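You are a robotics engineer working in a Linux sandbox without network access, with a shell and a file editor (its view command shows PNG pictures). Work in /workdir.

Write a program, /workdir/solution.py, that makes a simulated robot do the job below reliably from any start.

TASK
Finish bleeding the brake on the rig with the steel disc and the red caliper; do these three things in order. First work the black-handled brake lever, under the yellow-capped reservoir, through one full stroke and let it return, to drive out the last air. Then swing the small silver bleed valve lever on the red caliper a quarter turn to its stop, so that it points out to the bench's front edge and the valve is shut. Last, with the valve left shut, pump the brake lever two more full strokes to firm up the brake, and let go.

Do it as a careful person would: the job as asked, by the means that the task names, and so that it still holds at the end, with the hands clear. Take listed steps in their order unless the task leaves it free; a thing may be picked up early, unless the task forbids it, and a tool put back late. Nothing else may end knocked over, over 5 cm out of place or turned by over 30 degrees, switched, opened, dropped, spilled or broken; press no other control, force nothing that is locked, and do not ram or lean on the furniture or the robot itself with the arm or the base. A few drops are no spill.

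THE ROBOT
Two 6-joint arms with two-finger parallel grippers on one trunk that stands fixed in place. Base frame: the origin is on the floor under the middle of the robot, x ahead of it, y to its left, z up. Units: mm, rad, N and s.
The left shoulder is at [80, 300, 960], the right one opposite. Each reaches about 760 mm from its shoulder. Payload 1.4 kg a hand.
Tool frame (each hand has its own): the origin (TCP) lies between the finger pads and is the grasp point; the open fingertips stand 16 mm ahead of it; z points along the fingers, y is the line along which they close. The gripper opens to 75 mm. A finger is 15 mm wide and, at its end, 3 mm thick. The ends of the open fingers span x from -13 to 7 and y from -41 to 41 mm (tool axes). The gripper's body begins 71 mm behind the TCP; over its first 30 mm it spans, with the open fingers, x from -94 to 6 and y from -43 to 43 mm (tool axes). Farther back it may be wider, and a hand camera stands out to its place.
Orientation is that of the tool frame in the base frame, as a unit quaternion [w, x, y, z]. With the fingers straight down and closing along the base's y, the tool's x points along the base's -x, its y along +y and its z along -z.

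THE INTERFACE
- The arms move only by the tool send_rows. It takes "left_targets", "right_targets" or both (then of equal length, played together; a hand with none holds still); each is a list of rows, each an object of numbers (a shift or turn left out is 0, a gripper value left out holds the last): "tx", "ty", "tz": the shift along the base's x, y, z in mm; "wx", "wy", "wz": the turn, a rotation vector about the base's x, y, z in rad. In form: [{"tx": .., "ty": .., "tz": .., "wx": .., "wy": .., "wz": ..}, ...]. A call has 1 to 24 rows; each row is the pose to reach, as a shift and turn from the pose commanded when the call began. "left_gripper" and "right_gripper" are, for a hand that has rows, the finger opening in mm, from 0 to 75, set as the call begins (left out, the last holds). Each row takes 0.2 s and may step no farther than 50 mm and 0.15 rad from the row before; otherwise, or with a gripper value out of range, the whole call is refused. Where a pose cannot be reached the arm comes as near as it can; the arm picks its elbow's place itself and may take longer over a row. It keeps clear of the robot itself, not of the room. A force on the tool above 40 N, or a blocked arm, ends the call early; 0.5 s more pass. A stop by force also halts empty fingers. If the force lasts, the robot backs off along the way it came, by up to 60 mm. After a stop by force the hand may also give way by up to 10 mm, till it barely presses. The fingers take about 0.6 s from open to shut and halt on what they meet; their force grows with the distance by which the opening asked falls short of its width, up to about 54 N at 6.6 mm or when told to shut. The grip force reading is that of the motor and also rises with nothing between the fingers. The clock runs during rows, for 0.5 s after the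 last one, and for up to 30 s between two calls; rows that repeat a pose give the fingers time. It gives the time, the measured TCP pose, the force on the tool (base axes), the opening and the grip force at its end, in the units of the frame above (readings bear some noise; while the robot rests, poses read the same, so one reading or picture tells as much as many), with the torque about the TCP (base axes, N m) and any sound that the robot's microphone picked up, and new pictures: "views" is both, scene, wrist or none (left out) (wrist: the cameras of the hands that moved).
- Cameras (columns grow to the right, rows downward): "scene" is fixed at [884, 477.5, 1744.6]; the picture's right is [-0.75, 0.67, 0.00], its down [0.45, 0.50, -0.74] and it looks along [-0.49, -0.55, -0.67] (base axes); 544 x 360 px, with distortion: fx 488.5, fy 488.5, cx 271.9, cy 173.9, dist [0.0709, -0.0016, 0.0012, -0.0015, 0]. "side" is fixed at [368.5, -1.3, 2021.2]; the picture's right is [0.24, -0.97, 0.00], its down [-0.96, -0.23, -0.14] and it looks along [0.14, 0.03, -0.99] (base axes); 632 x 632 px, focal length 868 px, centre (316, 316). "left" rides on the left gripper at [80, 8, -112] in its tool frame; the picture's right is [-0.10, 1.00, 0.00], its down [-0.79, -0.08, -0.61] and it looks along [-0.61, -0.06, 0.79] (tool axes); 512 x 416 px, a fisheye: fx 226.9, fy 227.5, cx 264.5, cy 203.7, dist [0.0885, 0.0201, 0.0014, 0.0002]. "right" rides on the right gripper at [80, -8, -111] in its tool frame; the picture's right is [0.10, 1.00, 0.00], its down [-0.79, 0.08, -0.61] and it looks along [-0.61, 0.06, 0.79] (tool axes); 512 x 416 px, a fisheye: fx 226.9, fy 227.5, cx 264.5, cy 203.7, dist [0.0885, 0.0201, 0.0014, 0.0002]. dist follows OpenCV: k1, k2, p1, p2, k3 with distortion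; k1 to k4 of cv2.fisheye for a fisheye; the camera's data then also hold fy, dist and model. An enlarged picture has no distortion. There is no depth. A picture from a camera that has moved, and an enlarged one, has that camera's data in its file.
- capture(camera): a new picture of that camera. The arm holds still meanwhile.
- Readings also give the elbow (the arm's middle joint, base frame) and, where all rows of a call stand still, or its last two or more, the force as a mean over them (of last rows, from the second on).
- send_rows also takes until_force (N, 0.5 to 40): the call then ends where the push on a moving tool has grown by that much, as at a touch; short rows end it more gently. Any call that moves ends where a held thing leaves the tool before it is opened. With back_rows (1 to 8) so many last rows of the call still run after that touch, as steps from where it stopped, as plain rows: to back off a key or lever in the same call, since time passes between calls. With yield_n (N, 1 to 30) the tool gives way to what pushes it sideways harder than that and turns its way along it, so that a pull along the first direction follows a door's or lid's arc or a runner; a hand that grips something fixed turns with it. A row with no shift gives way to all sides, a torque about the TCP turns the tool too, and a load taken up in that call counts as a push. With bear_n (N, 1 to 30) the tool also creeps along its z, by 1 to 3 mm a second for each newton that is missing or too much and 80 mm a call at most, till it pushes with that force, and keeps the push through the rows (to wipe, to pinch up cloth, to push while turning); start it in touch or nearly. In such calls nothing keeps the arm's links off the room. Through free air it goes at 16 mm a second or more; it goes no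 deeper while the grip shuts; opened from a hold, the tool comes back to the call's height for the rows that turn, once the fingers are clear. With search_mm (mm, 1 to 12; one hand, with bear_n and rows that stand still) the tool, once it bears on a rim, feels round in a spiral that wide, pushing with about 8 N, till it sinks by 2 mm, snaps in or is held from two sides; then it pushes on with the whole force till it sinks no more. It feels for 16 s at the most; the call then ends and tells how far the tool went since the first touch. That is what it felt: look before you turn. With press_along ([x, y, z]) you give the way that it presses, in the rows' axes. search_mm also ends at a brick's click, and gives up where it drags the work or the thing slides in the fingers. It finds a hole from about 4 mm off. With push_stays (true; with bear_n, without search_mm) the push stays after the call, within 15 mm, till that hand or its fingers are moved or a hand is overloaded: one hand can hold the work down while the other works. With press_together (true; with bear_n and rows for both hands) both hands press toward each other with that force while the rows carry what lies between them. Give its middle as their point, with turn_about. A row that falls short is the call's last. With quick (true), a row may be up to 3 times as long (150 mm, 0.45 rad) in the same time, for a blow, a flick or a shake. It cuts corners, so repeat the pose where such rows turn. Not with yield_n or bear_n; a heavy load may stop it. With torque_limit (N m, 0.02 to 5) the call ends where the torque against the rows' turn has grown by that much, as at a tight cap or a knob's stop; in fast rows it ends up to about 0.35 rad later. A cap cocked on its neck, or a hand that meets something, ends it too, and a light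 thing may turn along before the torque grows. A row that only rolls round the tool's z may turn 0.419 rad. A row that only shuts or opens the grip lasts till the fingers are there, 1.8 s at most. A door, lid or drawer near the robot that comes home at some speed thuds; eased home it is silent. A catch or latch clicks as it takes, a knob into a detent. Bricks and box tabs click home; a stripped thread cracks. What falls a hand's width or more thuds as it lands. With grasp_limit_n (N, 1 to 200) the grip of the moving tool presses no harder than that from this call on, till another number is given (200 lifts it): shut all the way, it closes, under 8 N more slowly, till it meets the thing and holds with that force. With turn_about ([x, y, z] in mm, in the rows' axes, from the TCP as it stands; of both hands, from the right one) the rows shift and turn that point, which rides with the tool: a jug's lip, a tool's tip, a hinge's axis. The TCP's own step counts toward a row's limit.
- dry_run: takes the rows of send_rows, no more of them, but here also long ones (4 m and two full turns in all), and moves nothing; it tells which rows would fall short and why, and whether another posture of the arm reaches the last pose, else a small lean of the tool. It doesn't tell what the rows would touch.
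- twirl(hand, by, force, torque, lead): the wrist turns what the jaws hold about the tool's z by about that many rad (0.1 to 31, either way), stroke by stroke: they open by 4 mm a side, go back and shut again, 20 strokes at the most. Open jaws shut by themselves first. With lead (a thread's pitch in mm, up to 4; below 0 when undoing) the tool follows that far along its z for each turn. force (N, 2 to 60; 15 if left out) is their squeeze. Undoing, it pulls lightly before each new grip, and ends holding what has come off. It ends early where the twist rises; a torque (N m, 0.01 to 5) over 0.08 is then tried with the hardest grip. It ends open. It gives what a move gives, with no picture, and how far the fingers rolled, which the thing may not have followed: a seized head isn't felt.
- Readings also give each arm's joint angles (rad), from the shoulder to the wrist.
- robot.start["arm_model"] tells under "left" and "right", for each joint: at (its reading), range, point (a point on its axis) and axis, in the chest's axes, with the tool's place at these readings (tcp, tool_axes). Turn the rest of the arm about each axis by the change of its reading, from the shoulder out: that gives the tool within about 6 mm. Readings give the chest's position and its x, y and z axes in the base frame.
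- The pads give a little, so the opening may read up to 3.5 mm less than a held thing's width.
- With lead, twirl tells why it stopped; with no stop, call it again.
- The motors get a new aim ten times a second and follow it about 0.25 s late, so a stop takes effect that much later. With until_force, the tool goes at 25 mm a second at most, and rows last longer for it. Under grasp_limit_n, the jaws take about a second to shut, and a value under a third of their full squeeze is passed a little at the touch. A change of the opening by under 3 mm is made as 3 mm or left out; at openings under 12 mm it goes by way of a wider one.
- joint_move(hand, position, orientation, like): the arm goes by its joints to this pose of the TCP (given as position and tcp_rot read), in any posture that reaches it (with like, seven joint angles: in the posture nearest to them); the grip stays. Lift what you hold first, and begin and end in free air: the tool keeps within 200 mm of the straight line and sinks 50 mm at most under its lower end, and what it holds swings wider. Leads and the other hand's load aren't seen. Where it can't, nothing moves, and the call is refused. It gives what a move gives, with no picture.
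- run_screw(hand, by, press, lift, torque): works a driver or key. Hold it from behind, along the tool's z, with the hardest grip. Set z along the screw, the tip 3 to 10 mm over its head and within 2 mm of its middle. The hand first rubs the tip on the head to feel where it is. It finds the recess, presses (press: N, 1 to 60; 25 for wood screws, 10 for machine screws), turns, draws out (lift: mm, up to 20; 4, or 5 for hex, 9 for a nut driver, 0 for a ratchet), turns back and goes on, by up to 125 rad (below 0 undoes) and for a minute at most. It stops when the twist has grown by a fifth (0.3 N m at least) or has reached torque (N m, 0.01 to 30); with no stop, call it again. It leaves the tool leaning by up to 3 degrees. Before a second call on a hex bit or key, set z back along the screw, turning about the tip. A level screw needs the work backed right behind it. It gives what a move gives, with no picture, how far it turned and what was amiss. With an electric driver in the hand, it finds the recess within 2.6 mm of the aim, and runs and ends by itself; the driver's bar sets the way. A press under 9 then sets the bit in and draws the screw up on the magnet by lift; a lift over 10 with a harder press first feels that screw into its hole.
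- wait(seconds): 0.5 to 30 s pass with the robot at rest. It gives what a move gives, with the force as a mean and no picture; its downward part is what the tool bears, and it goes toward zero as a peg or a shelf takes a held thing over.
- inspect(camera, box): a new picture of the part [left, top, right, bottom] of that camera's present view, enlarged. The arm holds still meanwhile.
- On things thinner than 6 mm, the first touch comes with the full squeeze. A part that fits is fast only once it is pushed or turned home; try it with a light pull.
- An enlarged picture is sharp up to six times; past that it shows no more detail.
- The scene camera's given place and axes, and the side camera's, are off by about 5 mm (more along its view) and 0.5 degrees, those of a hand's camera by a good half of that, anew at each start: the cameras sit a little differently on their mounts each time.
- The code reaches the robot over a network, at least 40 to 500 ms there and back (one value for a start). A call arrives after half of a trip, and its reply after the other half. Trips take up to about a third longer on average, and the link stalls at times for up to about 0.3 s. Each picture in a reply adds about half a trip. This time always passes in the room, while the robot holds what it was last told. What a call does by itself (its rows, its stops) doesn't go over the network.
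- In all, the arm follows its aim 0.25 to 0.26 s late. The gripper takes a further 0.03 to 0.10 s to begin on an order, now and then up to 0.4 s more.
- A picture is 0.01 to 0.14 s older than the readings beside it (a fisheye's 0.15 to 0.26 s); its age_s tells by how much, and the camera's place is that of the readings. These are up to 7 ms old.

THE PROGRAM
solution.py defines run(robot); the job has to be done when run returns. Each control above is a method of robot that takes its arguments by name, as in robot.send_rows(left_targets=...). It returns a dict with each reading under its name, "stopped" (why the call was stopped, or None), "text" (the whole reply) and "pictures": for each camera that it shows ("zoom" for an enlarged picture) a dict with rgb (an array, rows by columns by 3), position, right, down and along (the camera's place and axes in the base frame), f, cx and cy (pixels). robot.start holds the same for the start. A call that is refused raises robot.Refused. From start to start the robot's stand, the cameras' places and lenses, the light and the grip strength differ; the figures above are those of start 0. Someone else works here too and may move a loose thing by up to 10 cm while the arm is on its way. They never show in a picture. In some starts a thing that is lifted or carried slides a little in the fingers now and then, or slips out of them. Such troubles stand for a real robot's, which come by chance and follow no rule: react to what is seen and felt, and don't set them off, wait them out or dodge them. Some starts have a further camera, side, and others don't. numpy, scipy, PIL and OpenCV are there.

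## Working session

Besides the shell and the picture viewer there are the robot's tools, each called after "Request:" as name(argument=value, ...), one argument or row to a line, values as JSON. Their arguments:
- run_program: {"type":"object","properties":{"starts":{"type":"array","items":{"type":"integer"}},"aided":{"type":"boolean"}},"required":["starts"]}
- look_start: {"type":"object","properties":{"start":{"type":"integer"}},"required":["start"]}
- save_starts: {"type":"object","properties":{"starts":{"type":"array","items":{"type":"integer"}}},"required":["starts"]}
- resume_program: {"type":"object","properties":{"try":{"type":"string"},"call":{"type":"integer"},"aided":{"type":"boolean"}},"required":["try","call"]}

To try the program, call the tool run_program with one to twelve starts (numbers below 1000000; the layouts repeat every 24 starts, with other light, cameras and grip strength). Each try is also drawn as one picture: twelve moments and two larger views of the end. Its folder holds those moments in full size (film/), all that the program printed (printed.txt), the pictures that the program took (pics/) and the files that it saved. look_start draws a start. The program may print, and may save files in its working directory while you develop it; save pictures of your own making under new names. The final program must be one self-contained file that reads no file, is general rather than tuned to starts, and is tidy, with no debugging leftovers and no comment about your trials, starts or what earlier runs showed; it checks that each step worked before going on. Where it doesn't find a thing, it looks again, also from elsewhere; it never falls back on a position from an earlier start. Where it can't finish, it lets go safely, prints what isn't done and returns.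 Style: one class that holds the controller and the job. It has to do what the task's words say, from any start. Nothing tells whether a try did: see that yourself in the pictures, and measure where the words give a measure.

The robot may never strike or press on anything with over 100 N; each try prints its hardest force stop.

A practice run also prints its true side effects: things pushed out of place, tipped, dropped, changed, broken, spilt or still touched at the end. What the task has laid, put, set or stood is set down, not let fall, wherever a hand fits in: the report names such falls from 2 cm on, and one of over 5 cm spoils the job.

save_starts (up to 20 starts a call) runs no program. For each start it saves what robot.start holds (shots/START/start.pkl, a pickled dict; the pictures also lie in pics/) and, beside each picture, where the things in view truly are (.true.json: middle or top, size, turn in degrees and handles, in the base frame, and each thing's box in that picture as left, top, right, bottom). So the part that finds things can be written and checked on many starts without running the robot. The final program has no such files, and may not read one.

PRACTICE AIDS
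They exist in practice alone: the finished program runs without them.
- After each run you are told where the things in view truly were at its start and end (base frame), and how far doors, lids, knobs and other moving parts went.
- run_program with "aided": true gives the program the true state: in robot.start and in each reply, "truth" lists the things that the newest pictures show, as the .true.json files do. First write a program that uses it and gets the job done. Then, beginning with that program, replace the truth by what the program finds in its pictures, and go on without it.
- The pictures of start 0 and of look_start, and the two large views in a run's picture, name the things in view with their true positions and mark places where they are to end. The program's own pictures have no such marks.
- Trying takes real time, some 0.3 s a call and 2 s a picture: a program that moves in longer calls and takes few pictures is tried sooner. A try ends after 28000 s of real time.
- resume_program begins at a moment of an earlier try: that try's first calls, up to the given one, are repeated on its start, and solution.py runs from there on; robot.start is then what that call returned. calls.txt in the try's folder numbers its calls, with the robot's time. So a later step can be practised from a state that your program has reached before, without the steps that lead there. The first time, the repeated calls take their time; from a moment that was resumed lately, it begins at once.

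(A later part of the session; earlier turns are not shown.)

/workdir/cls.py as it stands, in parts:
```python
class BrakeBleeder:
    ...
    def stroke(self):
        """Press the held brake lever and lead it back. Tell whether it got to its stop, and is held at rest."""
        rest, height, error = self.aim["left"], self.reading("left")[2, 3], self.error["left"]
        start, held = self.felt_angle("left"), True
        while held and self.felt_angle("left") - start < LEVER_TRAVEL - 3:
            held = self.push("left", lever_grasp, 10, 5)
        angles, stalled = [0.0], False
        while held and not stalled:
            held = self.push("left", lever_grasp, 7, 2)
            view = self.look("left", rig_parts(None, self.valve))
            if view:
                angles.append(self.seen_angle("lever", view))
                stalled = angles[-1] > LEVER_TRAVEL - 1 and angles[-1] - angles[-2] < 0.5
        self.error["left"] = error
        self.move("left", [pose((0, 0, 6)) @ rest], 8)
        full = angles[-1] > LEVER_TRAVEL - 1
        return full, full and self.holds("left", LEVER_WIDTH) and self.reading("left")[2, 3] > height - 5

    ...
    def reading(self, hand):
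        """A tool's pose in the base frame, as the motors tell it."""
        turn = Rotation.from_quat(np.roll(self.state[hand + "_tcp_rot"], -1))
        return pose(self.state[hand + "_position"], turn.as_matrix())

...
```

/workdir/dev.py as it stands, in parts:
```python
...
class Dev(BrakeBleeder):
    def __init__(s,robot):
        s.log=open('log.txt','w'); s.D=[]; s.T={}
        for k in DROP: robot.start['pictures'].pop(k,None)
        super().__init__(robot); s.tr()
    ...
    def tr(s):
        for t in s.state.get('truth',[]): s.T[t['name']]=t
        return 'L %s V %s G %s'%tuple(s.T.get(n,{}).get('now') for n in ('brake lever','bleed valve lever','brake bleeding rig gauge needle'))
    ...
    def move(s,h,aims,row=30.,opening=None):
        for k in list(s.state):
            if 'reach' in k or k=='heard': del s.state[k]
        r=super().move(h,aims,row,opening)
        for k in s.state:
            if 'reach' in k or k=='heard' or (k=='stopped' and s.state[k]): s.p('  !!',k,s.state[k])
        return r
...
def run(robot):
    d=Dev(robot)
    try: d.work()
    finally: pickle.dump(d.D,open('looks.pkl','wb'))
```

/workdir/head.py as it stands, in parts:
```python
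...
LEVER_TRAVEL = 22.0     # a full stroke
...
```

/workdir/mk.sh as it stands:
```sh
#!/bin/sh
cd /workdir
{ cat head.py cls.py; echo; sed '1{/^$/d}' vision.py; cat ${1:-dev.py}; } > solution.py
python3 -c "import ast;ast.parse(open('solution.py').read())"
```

```bash
cd /workdir && ls runs | tail -8; python3 summ.py 009; for d in runs/009_*; do echo $d; cut -c1-210 $d/log.txt | head -48; done
```

```text
008_start1
008_start2
008_start3
008_start4
008_start5
009_start0
009_start1
009_start3
== runs/009_start0 The brake is bled and its valve is shut.
   t0 sight True 0.89 [ 652.1  -68.9 1084.9    0.     0.    -0.1]
   t65 stroke (T, T) n 13 Fmax 25 felt 20.0 22.8 24.7 23.8 gap 22.1 seen 21.0/20.2 22.6/22.0 22.6/22.0 back -0.0
   t93 take right True 23.2 53.7 [ -8.6 -68.3  -1.7] L -0.0 V 79.6 G -0.0
   t115 swing T n 17 Fmax 19 felt 90.2/2.6 92.6/-0.0 93.3/-0.0 93.7/-0.0 gap 17.4 seen 0.6/-0.0 0.5/90.0 back 
   t180 stroke (T, T) n 13 Fmax 24 felt 19.7 22.2 23.4 23.7 gap 22.1 seen 89.5/-0.0 20.5/19.8 21.9/21.4 22.4/22.0 back -0.0
   t222 stroke (T, T) n 14 Fmax 29 felt 21.0 23.9 24.7 23.4 gap 22.1 seen 21.9/21.4 22.6/22.0 22.8/22.0 back -0.0
   l.75 l.82 l.79 l.72 thud l.67 l.67 l.78 r.80 r.77 r.74 r.81 l.76 l.83 l.78 l.70 thud l.70 l.66 thud l.69 l.66 l.64 l.78 0.6/-0.0 t228
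== runs/009_start1 The brake is bled and its valve is shut.
   t0 sight True 0.89 [ 646.8 -171.  1090.6    0.     0.    -0.2]
   t76 stroke (T, T) n 16 Fmax 31 felt 26.8 25.0 27.3 28.2 gap 21.7 seen 18.6/18.1 21.4/19.6 22.1/21.7 22.1/22.0 back -0.0
   t104 take right True 15.6 58.2 [-24.2 -63.   -3.7] L -0.0 V 69.8 G -0.0
   t124 swing T n 15 Fmax 17 felt 86.5/6.2 92.3/-0.0 92.7/-0.0 93.4/-0.0 gap 16.4 seen 0.3/-0.0 1.4/90.0 back 
   t202 stroke (T, T) n 16 Fmax 31 felt 23.2 23.6 25.3 25.4 gap 22.0 seen 90.5/0.0 19.1/18.6 21.0/20.2 22.4/21.6 22.6/22.0 back -0.0
   t256 stroke (T, T) n 18 Fmax 37 felt 27.1 23.8 25.6 26.3 gap 21.7 seen 20.2/19.7 21.0/20.5 22.1/22.0 22.1/22.0 back -0.0
   l.76 l.84 l.79 l.65 l.63 thud l.64 l.71 l.78 r.78 r.73 r.69 r.81 l.77 l.83 l.80 l.66 l.64 thud l.64 l.67 l.65 l.67 thud l.67 l.71 l.81 0.8/-0.0 t263
== runs/009_start3 Not done: work the brake lever through one stroke; shut the bleed valve; pump the brake lever twice more (the brake lever does not go through its stroke).
   t0 sight True 0.87 [ 647.4  -62.6 1086.7    0.     0.    -0. ]
   t59   !! stopped stopped in row 8 (left hand): the force on the tool passed its limit at 40 N (the readings are from after the stop); the commanded po
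   t66 stroke (False, False) n 16 Fmax 33 felt 22.3 24.9 24.7 4.6 gap 22.0 seen 21.2/20.5 21.9/21.9 4.1/4.5 back 0.0
   t118   !! stopped stopped in row 11 (left hand): the force on the tool passed its limit at 40 N (the readings are from after the stop); the commanded 
   t124 stroke (False, False) n 15 Fmax 30 felt 21.4 24.3 24.1 5.2 gap 22.0 seen 0.3/-0.0 20.5/19.8 22.1/21.2 2.9/2.8 back 0.0
   t183   !! stopped stopped in row 9 (left hand): the force on the tool passed its limit at 40 N (the readings are from after the stop); the commanded p
   t189 stroke (False, False) n 16 Fmax 33 felt 22.4 22.0 23.6 4.4 gap 22.0 seen 0.6/-0.0 19.8/19.2 21.0/20.3 22.4/22.0 4.8/4.8 back -0.0
   t243   !! stopped stopped in row 11 (left hand): the force on the tool passed its limit at 40 N (the readings are from after the stop); the commanded 
   t249 stroke (False, False) n 16 Fmax 33 felt 22.3 24.6 24.8 5.6 gap 22.0 seen 0.3/-0.0 21.4/20.6 22.4/21.9 4.6/4.9 back 0.0
   l.82 l.86 l.82 l.67 thud l.69 l.71 l.83 l.85 l.84 l.68 thud l.67 l.72 l.82 l.83 l.83 l.69 l.68 thud l.67 l.75 l.83 l.88 l.84 l.68 thud l.68 l.70 l.83 0.3/-0.0 t255
runs/009_start0
t0 sight True 0.89 [ 652.1  -68.9 1084.9    0.     0.    -0.1]
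t12 look left 0.75 True err [-7.  -0.4  3.5 -0.4  0.3 -1.8] pl [-193.6  231.6   52.1] L -0.0 V 90.0 G -0.0
t16 look left 0.82 True err [-6.7  2.2  3.5 -0.7  0.1 -1.7] pl [-193.   230.1   15.3] L -0.0 V 90.0 G -0.0
t18 settle [-0.3 -0.   0.1 -0.  -0.4 -0. ] 2.0s L -0.0 V 90.0 G -0.0
t20 settle [-0.   1.3  2.  -0.2 -0.6 -0.1] 2.2s L -0.0 V 90.0 G -0.0
t21 look left 0.79 True err [-5.7  2.2  3.8 -0.6  0.2 -1.7] pl [-170.4  236.3   -5.3] L -0.0 V 90.0 G -0.0
t21 settle [-1.   1.3  1.7 -0.3 -0.7 -0.1] 0.0s L -0.0 V 90.0 G -0.0
t24 take left True 22.1 53.9 [-169.9  233.5   -6.2] L -0.0 V 90.0 G -0.0
t26  push left True 1.3 F [ 2.1 -1.2  5.9] lag [ 0.7 -1.5 12.5 -0.8 -1.3 -0.4] pl [-170.3  233.5   -8.2] gap 22.1 L 0.7 V 90.0 G -0.0
t27  push left True 3.1 F [ 1.3 -1.8  7.2] lag [ 2.1 -1.1 18.2 -0.9 -2.5 -0.5] pl [-171.5  232.7  -12.5] gap 22.1 L 2.1 V 90.0 G -0.0
t28  push left True 4.8 F [ 1.3 -0.3  7.2] lag [ 3.6 -0.3 23.7 -1.2 -3.5 -0.6] pl [-172.7  231.4  -16.6] gap 22.1 L 3.7 V 90.0 G -0.0
t29  push left True 6.5 F [-0.9  0.3  8.2] lag [ 5.2  0.2 29.1 -1.1 -4.1 -0.4] pl [-173.1  231.6  -21. ] gap 22.1 L 5.3 V 90.0 G -0.0
t30  push left True 8.4 F [-2.1  0.9  9.9] lag [ 6.6  0.2 33.7 -1.1 -5.  -0.3] pl [-173.8  231.3  -25.8] gap 22.1 L 7.0 V 90.0 G -0.0
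t31  push left True 10.4 F [-0.2 -1.4 10.5] lag [ 7.7  0.4 38.2 -1.  -5.8 -0.1] pl [-174.6  231.6  -30.9] gap 22.1 L 8.9 V 90.0 G -0.0
t32  push left True 12.4 F [-5.1  1.  12.6] lag [ 9.2  1.2 42.9 -1.2 -6.4 -0.3] pl [-174.7  230.6  -36. ] gap 22.1 L 10.7 V 90.0 G -0.0
t34  push left True 14.8 F [-5.8  3.  11. ] lag [10.9  1.5 47.5 -1.  -7.3 -0.1] pl [-175.   230.4  -41.9] gap 22.1 L 12.8 V 90.0 G -0.0
t35  push left True 17.3 F [-7.7  2.4 12.7] lag [12.5  1.  52.6 -1.  -8.   0.2] pl [-174.6  231.7  -48.3] gap 22.1 L 15.1 V 90.0 G -0.0
t36  push left True 20.0 F [-10.    3.8  13.3] lag [14.3 -0.1 58.7 -0.9 -8.9  0.3] pl [-174.3  231.4  -55. ] gap 22.1 L 17.5 V 90.0 G -0.0
t38  push left True 22.8 F [-12.3   2.2  14.1] lag [ 16.7  -1.6  63.2  -1.2 -10.    0.3] pl [-173.5  232.   -62.2] gap 22.1 L 20.2 V 90.0 G -0.0
t40 look left 0.72 True err [-4.2  0.  -0.2  0.3  0.9 -1.9] pl [-175.   234.2  -58.3] L 20.2 V 90.0 G -0.0
t40 seen lever 21.0 L 20.2 V 90.0 G -0.0
t45   !! heard thud
t45  push left True 24.7 F [-12.6   2.6  14.2] lag [ 20.   -2.2  67.6  -2.  -11.5   0.3] pl [-174.2  233.9  -67. ] gap 22.1 L 22.0 V 90.0 G -0.0
t46 look left 0.67 True err [-4.  -0.  -4.1  0.6  1.3 -1.9] pl [-174.6  233.8  -63. ] L 22.0 V 90.0 G -0.0
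t46 seen lever 22.6 L 22.0 V 90.0 G -0.0
t54  push left True 23.8 F [-17.6   4.1  17.1] lag [ 22.9  -4.5  80.7  -2.9 -13.5   0.7] pl [-173.8  233.8  -64.6] gap 22.1 L 22.0 V 90.0 G -0.0
t55 look left 0.67 True err [-2.7  0.3 -5.1  0.8  1.5 -1.9] pl [-175.1  233.5  -63.6] L 22.0 V 90.0 G -0.0
t55 seen lever 22.6 L 22.0 V 90.0 G -0.0
t65 stroke (True, np.True_) [-169.8  233.5   -6.7] [-4.3  2.1 -0.8] L -0.0 V 90.0 G -0.0
t69 let go L -0.0 V 90.0 G -0.0
t71 look left 0.78 True err [-6.1 -1.   5.  -0.3  0.5 -1.8] pl [-200.2  237.8   49.8] L -0.0 V 90.0 G -0.0
t71 seen lever 0.6 L -0.0 V 90.0 G -0.0
t79 look right 0.80 True err [-3.5  1.2 -0.7  1.4  2.1 -0.3] pl [-109.4 -104.8   69.9] L -0.0 V 90.0 G -0.0
t79 seen valve 0.5 L -0.0 V 90.0 G -0.0
t85 look right 0.77 True err [-3.8 -2.5 -0.2  0.7  2.8 -0.1] pl [ -26.9 -107.8    2.4] L -0.0 V 90.0 G -0.0
t85 settle [-1.5  3.3 -0.3  0.5 -0.2 -0.6] 0.0s L -0.0 V 90.0 G -0.0
t88 settle [ 0.1 -2.1  3.1  0.4 -1.3  0.3] 2.8s L -0.0 V 90.0 G -0.0
t89 look right 0.74 True err [-4.3  0.3 -0.5  0.7  2.8  0.1] pl [  0.3 -73.    1.6] L -0.0 V 90.0 G -0.0
t91 settle [-0.5 -0.3  0.7  0.   0.5  0. ] 2.1s L -0.0 V 90.0 G -0.0
t93 take right True 23.2 53.7 [ -8.6 -68.3  -1.7] L -0.0 V 79.6 G -0.0
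t94  push right True 9.6 F [ 7.5 -3.2  2. ] lag [-5.   3.1  5.7  0.7 -1.9  4.1] pl [-11.7 -69.1  -1.6] gap 21.1 L -0.0 V 77.1 G -0.0
t95  push right True 15.8 F [12.8 -0.9  1.5] lag [-3.5  5.   0.2  0.7 -1.7  4.1] pl [-19.6 -69.   -1.1] gap 17.2 L -0.0 V 70.2 G -0.0
t97  push right True 19.9 F [11.9 -1.1 -0.4] lag [ 3.1 -0.2 -4.   0.2 -1.5  2.3] pl [-24.1 -66.4  -1.1] gap 16.7 L -0.0 V 66.9 G -0.0
t98  push right True 24.3 F [17.6 -0.5  1.5] lag [ 9.1 -6.4 -2.4 -0.2 -2.  -0.1] pl [-28.8 -63.9  -0.9] gap 16.2 L -0.0 V 63.5 G -0.0
t99  push right True 28.3 F [12.4 -4.9  0.8] lag [ 17.  -18.3  -6.8  -0.6  -1.8  -2.6] pl [-32.8 -61.1  -1.4] gap 16.1 L -0.0 V 60.4 G -0.0
t101  push right True 31.4 F [19.2 -3.3 -0.5] lag [ 23.2 -23.5  -8.4  -1.   -1.8  -4.7] pl [-36.1 -59.1  -0.8] gap 16.0 L -0.0 V 57.8 G -0.0
t102  push right True 36.3 F [13.  -6.6 -2. ] lag [ 29.4 -34.5  -7.   -1.4  -2.2  -7.1] pl [-40.5 -55.1  -1.4] gap 16.0 L -0.0 V 53.5 G -0.0
t103  push right True 42.8 F [14.4 -4.6  0.5] lag [ 31.9 -38.4  -1.3  -1.8  -3.5  -8.1] pl [-46.4 -50.1  -1.9] gap 16.0 L -0.0 V 47.3 G -0.0
runs/009_start1
t0 sight True 0.89 [ 646.8 -171.  1090.6    0.     0.    -0.2]
t13 look left 0.76 True err [10.4 11.9 -9.5 -1.3  3.2  2.2] pl [-211.1  225.3   67.3] L -0.0 V 90.0 G -0.0
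t16 look left 0.84 True err [ 9.5 12.6 -9.6 -1.4  3.   2.5] pl [-194.3  236.3   23.7] L -0.0 V 90.0 G -0.0
t18 settle [ 0.4 -0.9 -1.3  0.1  0.2  0.1] 1.7s L -0.0 V 90.0 G -0.0
t19 settle [-1.1 -0.2  1.2 -0.4  0.2  0.5] 1.2s L -0.0 V 90.0 G -0.0
t20 look left 0.79 True err [10.2 12.3 -8.8 -1.5  3.3  2.5] pl [-171.1  235.1   -7.7] L -0.0 V 90.0 G -0.0
t20 settle [-1.7  0.1 -0.7 -0.3  0.   0.4] 0.0s L -0.0 V 90.0 G -0.0
t23 take left True 21.7 57.6 [-170.4  233.8  -13.8] L -0.0 V 90.0 G -0.0
t24  push left True 4.0 F [ 5.6 -3.9  6.9] lag [ 1.9 -1.6  7.  -0.9 -0.6 -0.2] pl [-170.8  231.6  -14.9] gap 21.7 L -0.0 V 90.0 G -0.0
t25  push left True 5.0 F [ 2.8 -1.2  7.2] lag [ 4.   0.2 15.9 -1.  -1.5 -0.3] pl [-170.9  230.8  -17.5] gap 21.7 L 0.7 V 90.0 G -0.0
t26  push left True 6.6 F [1.  0.2 7.2] lag [ 5.2  0.7 22.3 -0.9 -2.9 -0.2] pl [-171.5  230.6  -21.5] gap 21.7 L 2.3 V 90.0 G -0.0
t27  push left True 8.1 F [ 2.1 -1.  10.2] lag [ 6.8  0.3 28.3 -1.1 -3.7 -0.2] pl [-171.4  230.4  -25.3] gap 21.7 L 3.6 V 90.0 G -0.0
t28  push left True 9.7 F [ 2.  -1.2 11. ] lag [ 8.6  1.4 34.3 -1.2 -4.8 -0.1] pl [-171.1  230.7  -29.4] gap 21.7 L 5.0 V 90.0 G -0.0
t29  push left True 11.3 F [-1.6  0.7 10.8] lag [ 9.6  1.4 40.2 -1.3 -5.7 -0.2] pl [-171.3  229.7  -33.4] gap 21.7 L 6.3 V 90.0 G -0.0
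t30  push left True 12.7 F [-1.7  0.5 11.9] lag [10.9  1.  46.9 -1.4 -6.4 -0.2] pl [-171.5  229.   -36.7] gap 21.7 L 7.4 V 90.0 G -0.0
t32  push left True 14.4 F [-4.3  3.1 11.9] lag [12.6  1.  52.7 -1.5 -7.4 -0.1] pl [-171.1  228.4  -41. ] gap 21.7 L 8.9 V 90.0 G -0.0
t33  push left True 16.3 F [-4.1  2.7 13.6] lag [14.4  0.4 59.1 -1.5 -8.3  0.1] pl [-170.1  229.3  -45.6] gap 21.7 L 10.6 V 90.0 G -0.0
t34  push left True 18.1 F [-7.3  3.3 14.2] lag [15.8 -0.8 65.9 -1.7 -9.2  0.2] pl [-169.2  229.5  -50.1] gap 21.8 L 12.1 V 90.0 G -0.0
t35  push left True 20.6 F [-8.   5.5 15. ] lag [ 17.5  -2.4  72.7  -2.7 -10.7   0.5] pl [-168.7  228.8  -56.1] gap 21.8 L 14.3 V 90.0 G -0.0
t36  push left True 22.9 F [-10.4   3.5  17.2] lag [ 18.6  -6.5  81.2  -3.1 -11.5   0.5] pl [-167.5  228.4  -61.7] gap 21.8 L 16.3 V 90.0 G -0.0
t38  push left True 26.8 F [-13.1   6.7  17.1] lag [ 21.6  -8.4  84.4  -3.5 -12.1   0.8] pl [-166.2  227.3  -71. ] gap 21.8 L 18.1 V 90.0 G -0.0
t39 look left 0.65 True err [ 16.6   7.6 -17.2  -1.1   3.9   0.5] pl [-172.7  232.   -62. ] L 18.1 V 90.0 G -0.0
t39 seen lever 18.6 L 18.1 V 90.0 G -0.0
t47  push left True 25.0 F [-14.3   3.8  16.8] lag [ 24.5 -11.   93.8  -4.9 -14.4   2.6] pl [-171.5  231.7  -67.3] gap 21.7 L 19.6 V 90.0 G -0.0
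t48 look left 0.63 True err [ 19.1   7.9 -17.1  -0.9   4.5   0.1] pl [-173.9  231.3  -67.4] L 19.6 V 90.0 G -0.0
t48 seen lever 21.4 L 19.6 V 90.0 G -0.0
t56   !! heard thud
t56  push left True 27.3 F [-17.3   8.5  19.3] lag [ 30.  -10.5 104.5  -6.1 -16.    2.7] pl [-173.   230.3  -73.6] gap 21.7 L 21.7 V 90.0 G -0.0
t57 look left 0.64 True err [ 18.8   7.6 -18.5  -0.8   4.3  -0.2] pl [-172.6  230.6  -72.2] L 21.7 V 90.0 G -0.0
t57 seen lever 22.1 L 21.7 V 90.0 G -0.0
t66  push left True 28.2 F [-20.9  10.   20.5] lag [ 35.7 -15.7 122.5  -8.6 -19.1   3.4] pl [-170.5  229.2  -75.3] gap 21.7 L 22.0 V 90.0 G -0.0
t67 look left 0.71 True err [ 18.7   6.5 -21.   -0.4   4.2  -0.4] pl [-170.5  230.3  -72.8] L 22.0 V 90.0 G -0.0
t67 seen lever 22.1 L 22.0 V 90.0 G -0.0
t76 stroke (True, np.True_) [-171.9  231.9  -15.1] [-7.5  3.7 -1.6] L -0.0 V 90.0 G -0.0
t80 let go L -0.0 V 90.0 G -0.0
t82 look left 0.78 True err [ 9.5 10.6 -8.4 -1.2  3.4  2.3] pl [-200.2  237.4   59.6] L -0.0 V 90.0 G -0.0
t82 seen lever 0.3 L -0.0 V 90.0 G -0.0
t90 look right 0.78 True err [ 4.4 -0.6 12.4  1.1 -2.5  0.5] pl [-117.4  -99.    56.6] L -0.0 V 90.0 G -0.0
t90 seen valve 1.4 L -0.0 V 90.0 G -0.0
t96 look right 0.73 True err [-2.7  0.2 10.2 -0.3 -2.   1.2] pl [ -20.2 -110.     8.3] L -0.0 V 90.0 G -0.0
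t97 settle [ 0.5 -0.1 -3.4  0.2  0.5 -0.1] 1.8s L -0.0 V 90.0 G -0.0
t99 settle [-3.5 -3.1  1.9 -0.1 -0.1  0.3] 1.6s L -0.0 V 90.0 G -0.0
t100 look right 0.69 True err [-2.9  3.7 11.6  0.1 -2.1  1.4] pl [ -4.5 -74.6  -2.3] L -0.0 V 90.0 G -0.0
t103 settle [ 1.4 -0.3  1.9  0.  -0.4 -0. ] 2.7s L -0.0 V 90.0 G -0.0
t104 take right True 15.6 58.2 [-24.2 -63.   -3.7] L -0.0 V 69.8 G -0.0
t106  push right True 21.0 F [11.9 -4.3  3.8] lag [-17.1  10.1   2.1   2.8   2.5   6.6] pl [-25.1 -65.6  -2.8] gap 15.7 L -0.0 V 69.3 G -0.0
t107  push right True 23.5 F [ 8.6 -2.3  2.1] lag [-9.3  7.1 -6.7  2.2  3.2  4.2] pl [-27.8 -64.   -2.2] gap 15.6 L -0.0 V 67.0 G -0.0
t108  push right True 26.4 F [10.2 -2.1  0.5] lag [ -2.4   2.5 -11.    1.4   2.9   1.9] pl [-30.8 -62.1  -1.3] gap 15.7 L -0.0 V 64.4 G -0.0
runs/009_start3
t0 sight True 0.87 [ 647.4  -62.6 1086.7    0.     0.    -0. ]
t12 look left 0.82 True err [-2.2 -8.7  9.3 -0.5 -2.1 -1.1] pl [-200.1  244.6   48.4] L -0.0 V 90.0 G -0.0
t15 look left 0.86 True err [-1.4 -8.3  9.9 -0.6 -2.1 -1.4] pl [-194.9  236.9   15. ] L -0.0 V 90.0 G -0.0
t15 settle [-0.4  1.9 -2.3  0.5  0.7  0.7] 0.0s L -0.0 V 90.0 G -0.0
t18 settle [ 0.9  0.4 -0.3 -0.1 -0.1 -0.4] 3.2s L -0.0 V 90.0 G -0.0
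t20 look left 0.82 True err [-0.2 -5.2 10.2 -0.5 -2.1 -1.2] pl [-169.7  232.5   -7.5] L -0.0 V 90.0 G -0.0
t23 settle [ 0.7 -0.1 -1.1  0.2 -0.1  0.2] 3.9s L -0.0 V 90.0 G -0.0
t25 take left True 22.0 57.5 [-168.4  231.7   -7.5] L -0.0 V 90.0 G -0.0
t27  push left True 1.0 F [ 3.8 -1.5  6.5] lag [ 2.7 -4.3  8.6 -0.9 -0.8 -0.4] pl [-168.6  231.4   -8. ] gap 22.0 L 0.0 V 90.0 G -0.0
t28  push left True 2.0 F [ 1.6 -2.3  6.1] lag [ 4.2 -3.1 17.  -1.4 -2.6 -0.3] pl [-169.4  231.5  -10.4] gap 22.0 L 0.7 V 90.0 G -0.0
t29  push left True 3.5 F [1.6 0.3 7.9] lag [ 5.8 -2.5 23.3 -1.5 -3.5 -0.6] pl [-170.8  229.6  -13.9] gap 22.0 L 2.2 V 90.0 G -0.0
t30  push left True 5.3 F [ 1.6 -1.2  9.9] lag [ 7.2 -1.2 28.7 -1.6 -4.4 -0.3] pl [-171.4  231.2  -18.2] gap 22.0 L 3.7 V 90.0 G -0.0
t31  push left True 6.6 F [-1.6  0.4 10.9] lag [ 8.4 -1.6 35.3 -1.8 -5.2 -0.4] pl [-172.4  229.4  -21.4] gap 22.0 L 4.8 V 90.0 G -0.0
t32  push left True 8.1 F [-1.6  0.9 10.2] lag [ 9.5 -1.6 40.7 -2.  -6.5 -0.3] pl [-173.6  228.9  -25. ] gap 22.0 L 6.4 V 90.0 G -0.0
t34  push left True 9.2 F [-4.2  1.3 11.1] lag [10.8 -1.5 47.3 -2.2 -7.1 -0.2] pl [-174.2  229.2  -27.9] gap 22.0 L 7.4 V 90.0 G -0.0
t35  push left True 10.8 F [-5.8  2.6 11.4] lag [12.6 -1.6 52.6 -2.3 -8.3 -0.2] pl [-174.7  229.   -31.9] gap 22.0 L 8.9 V 90.0 G -0.0
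t36  push left True 12.4 F [-6.8  2.2 12.5] lag [14.5 -1.1 58.6 -2.6 -9.3  0. ] pl [-174.9  230.5  -35.8] gap 22.0 L 10.3 V 90.0 G -0.0
t37  push left True 14.4 F [-8.6  3.5 14.4] lag [ 16.3  -1.7  64.   -2.6 -10.1   0.1] pl [-175.3  230.3  -40.9] gap 22.0 L 12.1 V 90.0 G -0.0
t38  push left True 16.7 F [-9.   2.3 14.4] lag [ 18.4  -2.9  69.8  -2.8 -11.1   0.1] pl [-175.2  230.6  -46.7] gap 22.0 L 13.9 V 90.0 G -0.0
t40  push left True 19.7 F [-10.8   3.7  14.8] lag [ 20.2  -3.6  74.7  -3.1 -12.6   0.3] pl [-175.3  230.2  -54.4] gap 22.0 L 15.8 V 90.0 G -0.0
t41  push left True 22.3 F [-15.6   4.   17.5] lag [ 21.7  -4.8  82.6  -3.4 -13.4   0.4] pl [-175.3  230.7  -61.1] gap 22.0 L 18.2 V 90.0 G -0.0
t43  push left True 24.9 F [-19.5   5.6  17.8] lag [ 24.5  -5.7  91.1  -4.  -15.3   0.3] pl [-175.4  231.   -67.7] gap 22.0 L 20.5 V 90.0 G -0.0
t44 look left 0.67 True err [-0.8 -5.   5.6  0.3 -0.1 -1.3] pl [-174.7  230.9  -63. ] L 20.5 V 90.0 G -0.0
t44 seen lever 21.2 L 20.5 V 90.0 G -0.0
t53   !! heard thud
t53  push left True 24.7 F [-24.4   8.2  20.3] lag [ 28.8  -8.9 105.6  -5.  -18.1   0.4] pl [-174.3  230.6  -67.2] gap 22.0 L 21.8 V 90.0 G -0.0
t54 look left 0.69 True err [-2.4 -5.2  2.1  0.2 -0.5 -1.1] pl [-172.8  230.7  -63.7] L 21.9 V 90.0 G -0.0
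t54 seen lever 21.9 L 21.9 V 90.0 G -0.0
t59   !! stopped stopped in row 8 (left hand): the force on the tool passed its limit at 40 N (the readings are from after the stop); the commanded pose is now the measured one
t59  push left False 4.6 F [-15.3   2.5   6.8] lag [0. 0. 0. 0. 0. 0.] pl [-171.5  231.9  -16.5] gap 22.0 L 4.8 V 90.0 G -0.0
t61 look left 0.71 True err [-5.  -4.4  8.9  0.2 -1.7 -0.6] pl [-168.8  231.2  -22.3] L 4.5 V 90.0 G -0.0
t61 seen lever 4.1 L 4.5 V 90.0 G -0.0
t66 stroke (False, False) [-168.3  231.8  -12.3] [-6.2 -0.5  7.9] L 0.0 V 90.0 G -0.0
t70 let go L -0.0 V 90.0 G -0.0
t72 look left 0.83 True err [-1.6 -8.6 11.  -0.5 -2.  -1.3] pl [-199.3  240.3   44.1] L -0.0 V 90.0 G -0.0
t72 seen lever 0.3 L -0.0 V 90.0 G -0.0
t78 look left 0.85 True err [-1.3 -7.9  9.8 -0.7 -2.1 -1.4] pl [-196.9  237.4   14.2] L -0.0 V 90.0 G -0.0
t78 settle [-2.4  2.4 -3.1  0.8  1.4 -0.4] 0.0s L -0.0 V 90.0 G -0.0
t80 settle [-2.4 -2.4  3.6 -0.4 -0.7 -0. ] 2.3s L -0.0 V 90.0 G -0.0
t81 look left 0.84 True err [-0.2 -5.3 10.4 -0.5 -2.  -1.2] pl [-173.   230.2   -4.6] L -0.0 V 90.0 G -0.0
t83 settle [-0.3 -0.7 -1.9 -0.  -0.  -0.1] 2.1s L -0.0 V 90.0 G -0.0
t85 take left True 22.0 58.0 [-169.6  232.1   -8.9] L -0.0 V 90.0 G -0.0
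t86  push left True 1.6 F [ 1.7 -3.   5.6] lag [-1.8 -1.8  5.  -0.7 -0.1 -0.6] pl [-169.7  232.2   -9.1] gap 22.0 L 0.0 V 90.0 G -0.0
t87  push left True 2.7 F [ 1.8 -1.2  7. ] lag [ 0.1  0.1 12.2 -0.8 -1.4 -0.7] pl [-171.   230.8  -11.8] gap 22.0 L 1.1 V 90.0 G -0.0
t89  push left True 4.1 F [ 0.5 -0.7  8.1] lag [ 2.1  0.9 18.6 -1.  -2.3 -0.7] pl [-171.5  230.3  -15.2] gap 22.0 L 2.3 V 90.0 G -0.0
t90  push left True 5.6 F [ 1.  -1.5 10.9] lag [ 3.2  1.4 24.5 -1.  -3.1 -0.7] pl [-172.9  229.7  -18.7] gap 22.0 L 3.6 V 90.0 G -0.0
t91  push left True 7.4 F [ 0.1  0.7 10.5] lag [ 4.5  2.6 29.4 -1.  -3.8 -0.7] pl [-174.   229.   -23.3] gap 22.0 L 5.3 V 90.0 G -0.0
t92  push left True 9.1 F [-1.6  0.6 11.5] lag [ 5.4  2.2 34.8 -1.  -4.9 -0.6] pl [-174.7  229.   -27.6] gap 22.0 L 7.0 V 90.0 G -0.0
```

```bash
cd /workdir && cat kin.py; ls runs/009_start3; head -c 1500 runs/009_start3/calls.txt; python3 -c "
import pickle
s=pickle.load(open('shots/0/start.pkl','rb'))
import json
print(json.dumps(s['arm_model']['left']))
"
```

```text
import numpy as np,pickle
from scipy.spatial.transform import Rotation as Rot
from scipy.optimize import least_squares
S=pickle.load(open('/workdir/shots/0/start.pkl','rb')); AM=S['arm_model']; CH=np.array([0,0,960.])
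def fk(h,q,pts=False):
    m=AM[h]; R=np.eye(3); t=np.zeros(3); P=[]
    for i in range(7):
        a=np.array(m['axis'][i]); p=np.array(m['point'][i]); P.append(R@p+t+CH)
        if not a.any(): continue
        Ri=Rot.from_rotvec(a/np.linalg.norm(a)*(q[i]-m['at'][i])).as_matrix()
        t=t+R@(p-Ri@p); R=R@Ri
    out=(R@np.array(m['tcp'])+t+CH, R@np.array(m['tool_axes']).T)
    return out+(P,) if pts else out
R0=np.diag([-1.,1,-1])
def ori(yaw,pitch,roll=0):
    return Rot.from_euler('ZY',[yaw,-pitch],degrees=True).as_matrix()@R0@Rot.from_euler('z',roll,degrees=True).as_matrix()
def ik(h,p,R,q0=None):
    m=AM[h]; idx=[0,1,3,4,5,6]; rg=np.array(m['range'])[idx]
    q=np.array(m['at'] if q0 is None else q0,float)
    def f(x):
        q[idx]=x; pp,RR=fk(h,q); return np.r_[pp-p,200*Rot.from_matrix(RR@R.T).as_rotvec()]
    r=least_squares(f,np.clip(q[idx],rg[:,0]+1e-3,rg[:,1]-1e-3),bounds=(rg[:,0],rg[:,1]))
    q[idx]=r.x
    return q.copy(),np.linalg.norm(r.fun),np.min(np.minimum(r.x-rg[:,0],rg[:,1]-r.x))
if __name__=='__main__':
    print('lever')
    for ly in (65,165):
        for z in (1150,1085,1020):
            print(ly,z,' '.join('%d:%s'%(pt,(lambda r:'%.2f'%r[2] if r[1]<1 else 'X')(ik('left',np.array([490,ly,z]),ori(0,pt)))) for pt in range(20,95,10)))
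    print('valve')
    for vy in (-170,-70):
        for a,yaws in ((90,(90,75,60,45)),(45,(45,30,15)),(0,(20,0,-15,-30))):
            for yw in yaws:
                for z in (1090,1140):
                    p=np.array([650-65*np.cos(np.radians(a)),vy-65*np.sin(np.radians(a)),z])
                    print(vy,a,yw,z,' '.join('%d:%s'%(pt,(lambda r:'%.2f'%r[2] if r[1]<1 else 'X')(ik('right',p,ori(yw,pt)))) for pt in range(40,115,10)),end=' | ')
                print()
calls.txt
film
film.png
log.txt
looks.pkl
pics
printed.txt
solution.py
1 3.7 s send_rows
2 5.1 s send_rows
3 7.8 s send_rows
4 9.2 s send_rows
5 10.9 s send_rows
6 12.1 s wait
7 12.2 s capture
8 14.0 s send_rows
9 15.2 s wait
10 15.3 s capture
11 17.5 s send_rows
12 18.4 s send_rows
13 19.5 s wait
14 19.7 s capture
15 21.7 s send_rows
16 22.5 s send_rows
17 23.4 s send_rows
18 25.2 s send_rows
19 26.6 s send_rows
20 27.8 s send_rows
21 29.1 s send_rows
22 30.1 s send_rows
23 31.4 s send_rows
24 32.5 s send_rows
25 33.6 s send_rows
26 34.6 s send_rows
27 35.9 s send_rows
28 37.2 s send_rows
29 38.4 s send_rows
30 39.7 s send_rows
31 40.9 s send_rows
32 43.2 s send_rows
33 44.4 s wait
34 44.5 s capture
35 52.9 s send_rows
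36 54.1 s wait
37 54.2 s capture
38 59.4 s send_rows
39 60.6 s wait
40 60.8 s capture
41 66.0 s send_rows
42 67.1 s send_rows
43 68.7 s send_rows
44 70.0 s send_rows
45 71.3 s send_rows
46 72.4 s wait
47 72.6 s capture
48 76.4 s send_rows
49 77.6 s wait
50 77.7 s capture
51 79.9 s send_rows
52 81.1 s wait
53 81.2 s capture
54 83.2 s send_rows
55 85.0 s send_rows
56 86.1 s send_rows
57 87.4 s send_rows
58 88.6 s send_rows
59 89.7 s send_rows
60 91.0 s send_rows
61 92.2 s send_rows
62 93.2 s send_rows
63 94.3 s send_rows
64 95.6 s send_rows
65 96.8 s send_rows
66 98.1 s send_rows
67 99.4 s send_rows
68 101.5 s send_rows
69 102.6 s wait
70 102.8 s capture
71 108.2 s send_rows
72 109.3 s wait
73 109.5 s capture
74 118.1 s send_rows
75 119.3 s wait
76 119.4 s capture
77 124.4 s send_rows
78 125.5 s send_rows
79 127.1 s send_rows
80 12{"at": [-0.00419, 0.46565, 0.0, 1.62769, 1.04493, 1.57743, -0.00489], "range": [[-2.58309, 3.01942], [-1.53589, 2.05949], [0.0, 0.0], [0.03491, 3.05433], [-1.53589, 1.53589], [0.03491, 3.10669], [-2.05949, 2.05949]], "point": [[60.0, 300.0, -40.9], [80.0, 300.1, 0.0], [80.0, 300.1, 0.0], [198.5, 300.6, 235.9], [440.8, 301.6, 165.6], [480.5, 301.8, 91.7], [441.1, 301.9, 56.3]], "axis": [[0.0, 0.0, -1.0], [-0.0043, 1.0, 0.0], [0.0, 0.0, 0.0], [-0.0043, 1.0, 0.0], [-0.0043, 1.0, 0.0], [1.0, 0.0043, 0.0033], [-0.0032, -0.0066, 1.0]], "slides": [false, false, false, false, false, false, false], "tcp": [397.6, 302.8, -74.8], "tool_axes": [[-1.0, 0.0007, -0.0032], [0.0006, 1.0, 0.0066], [0.0032, 0.0066, -1.0]]}
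```

```bash
cd /workdir && python3 - <<'E'
s=open('dev.py').read()
s=s.replace("s.D=[]; s.T={}","s.D=[]; s.T={}; s.P=[]")
s=s.replace("        r=super().move(h,aims,row,opening)\n","        r=super().move(h,aims,row,opening)\n        s.P.append((h,s.aim[h],s.reading(h),s.state[h+'_joint angles'],s.state[h+'_wrist_force'],s.state[h+'_torque'],s.state[h+'_finger_gap'],s.tr()))\n")
s=s.replace("finally: pickle.dump(d.D,open('looks.pkl','wb'))","finally: pickle.dump(d.D,open('looks.pkl','wb')); pickle.dump(d.P,open('moves.pkl','wb'))")
open('dev.py','w').write(s)
c=open('cls.py').read()
c=c.replace("full = angles[-1] > LEVER_TRAVEL - 1\n","full = max(angles) > LEVER_TRAVEL - 1\n")
open('cls.py','w').write(c)
E
./mk.sh
```

```text
(no output)
```

Request:
run_program(
  starts=[3],
  aided=true,
)

```text
start 3: the program ran to its end; ended at 234 s after 151 calls; force stops 2, the hardest at 40 N; side effects: none; picture: runs/010_start3/film.png
truly, at the start (base frame, mm): brake lever middle [544.0, 165.0, 1066.0], turned to -0.0 degrees (shut 0.0, open 22.0); bleed valve lever middle [650.0, -108.0, 1090.0], turned to 90.0 degrees (shut 0.0, open 90.0); sleeved wire middle [480.0, 350.0, 863.0], turned 90.0 degrees; tarnished points cover middle [530.0, 430.0, 873.0], turned 90.0 degrees; crankcase cover middle [570.0, -370.0, 875.0], turned 90.0 degrees; brake fluid cup middle [650.0, 270.0, 895.0], turned 90.0 degrees; cordless heat gun middle [689.0, 428.0, 890.0], turned 90.0 degrees; rubber mallet middle [750.0, -360.0, 889.0], turned 90.0 degrees; brake bleeding rig gauge needle middle [627.0, 27.0, 913.0], turned to -0.0 degrees (shut 0.0, open 270.0); heat gun switch middle [762.0, 390.0, 943.0], turned to -0.0 degrees (shut 0.0, open 56.0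); bolt middle [606.0, 611.0, 866.0], turned -147.0 degrees; brake fluid reservoir middle [685.0, 115.0, 1085.0], slid to -0.0 (shut 0.0, open 0.0); drill drawer middle [600.0, 600.0, 724.0], slid to 0.0 (shut 0.0, open 340.0); brake fluid reservoir cap middle [685.0, 115.0, 1120.0], turned 90.0 degrees; polishing mop middle [650.0, 611.0, 1040.0], turned to 0.0 degrees (shut 0.0, open 360.0)
truly, at the end (base frame, mm): brake lever middle [544.0, 165.0, 1066.0], turned to -0.0 degrees (shut 0.0, open 22.0); bleed valve lever middle [612.0, -70.0, 1090.0], turned to -0.0 degrees (shut 0.0, open 90.0); sleeved wire middle [480.0, 350.0, 863.0], turned 90.0 degrees; brake fluid reservoir cap middle [685.0, 115.0, 1120.0], turned 90.0 degrees; brake fluid reservoir middle [685.0, 115.0, 1085.0], slid to -0.0 (shut 0.0, open 0.0); air box lid middle [632.0, -535.0, 1201.0], turned to -0.0 degrees (shut 0.0, open 100.0); locating dowel middle [570.0, -370.0, 894.0], slid to 0.0 (shut 0.0, open 10.0); tarnished points cover middle [530.0, 430.0, 873.0], turned 90.0 degrees; crankcase cover middle [570.0, -370.0, 875.0], turned 90.0 degrees; brake fluid cup middle [650.0, 270.0, 895.0], turned 90.0 degrees; engine throttle middle [611.0, -630.0, 1168.0], turned to -0.0 degrees (shut 0.0, open 56.0); brake bleeding rig gauge needle middle [627.0, 27.0, 913.0], turned to 0.5 degrees (shut 0.0, open 270.0); polishing mop middle [650.0, 611.0, 1040.0], turned to 0.0 degrees (shut 0.0, open 360.0)
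truly, parts that move: brake lever turns from 0 (shut) to 22 (open) degrees: -0 at the start, -0 to 22 on the way, -0 at the end; bleed valve lever turns from 0 (shut) to 90 (open) degrees: 90 at the start, -0 to 90 on the way, -0 at the end; brake bleeding rig gauge needle turns from 0 (shut) to 270 (open) degrees: -0 at the start, -0 to 93.1 on the way, 0.5 at the end; heat gun switch turns from 0 (shut) to 56 (open) degrees: -0 at the start, -0 to -0 on the way, -0 at the end; brake fluid reservoir slides from 0 (shut) to 0 (open) mm: -0 at the start, -0 to -0 on the way, -0 at the end; drill drawer slides from 0 (shut) to 340 (open) mm: 0 at the start, 0 to 0 on the way, 0 at the end; polishing mop turns from 0 (shut) to 360 (open) degrees: 0 at the start, 0 to 0 on the way, 0 at the end; air box lid turns from 0 (shut) to 100 (open) degrees: -0 at the start, -0 to -0 on the way, -0 at the end
The brake is bled and its valve is shut.
```

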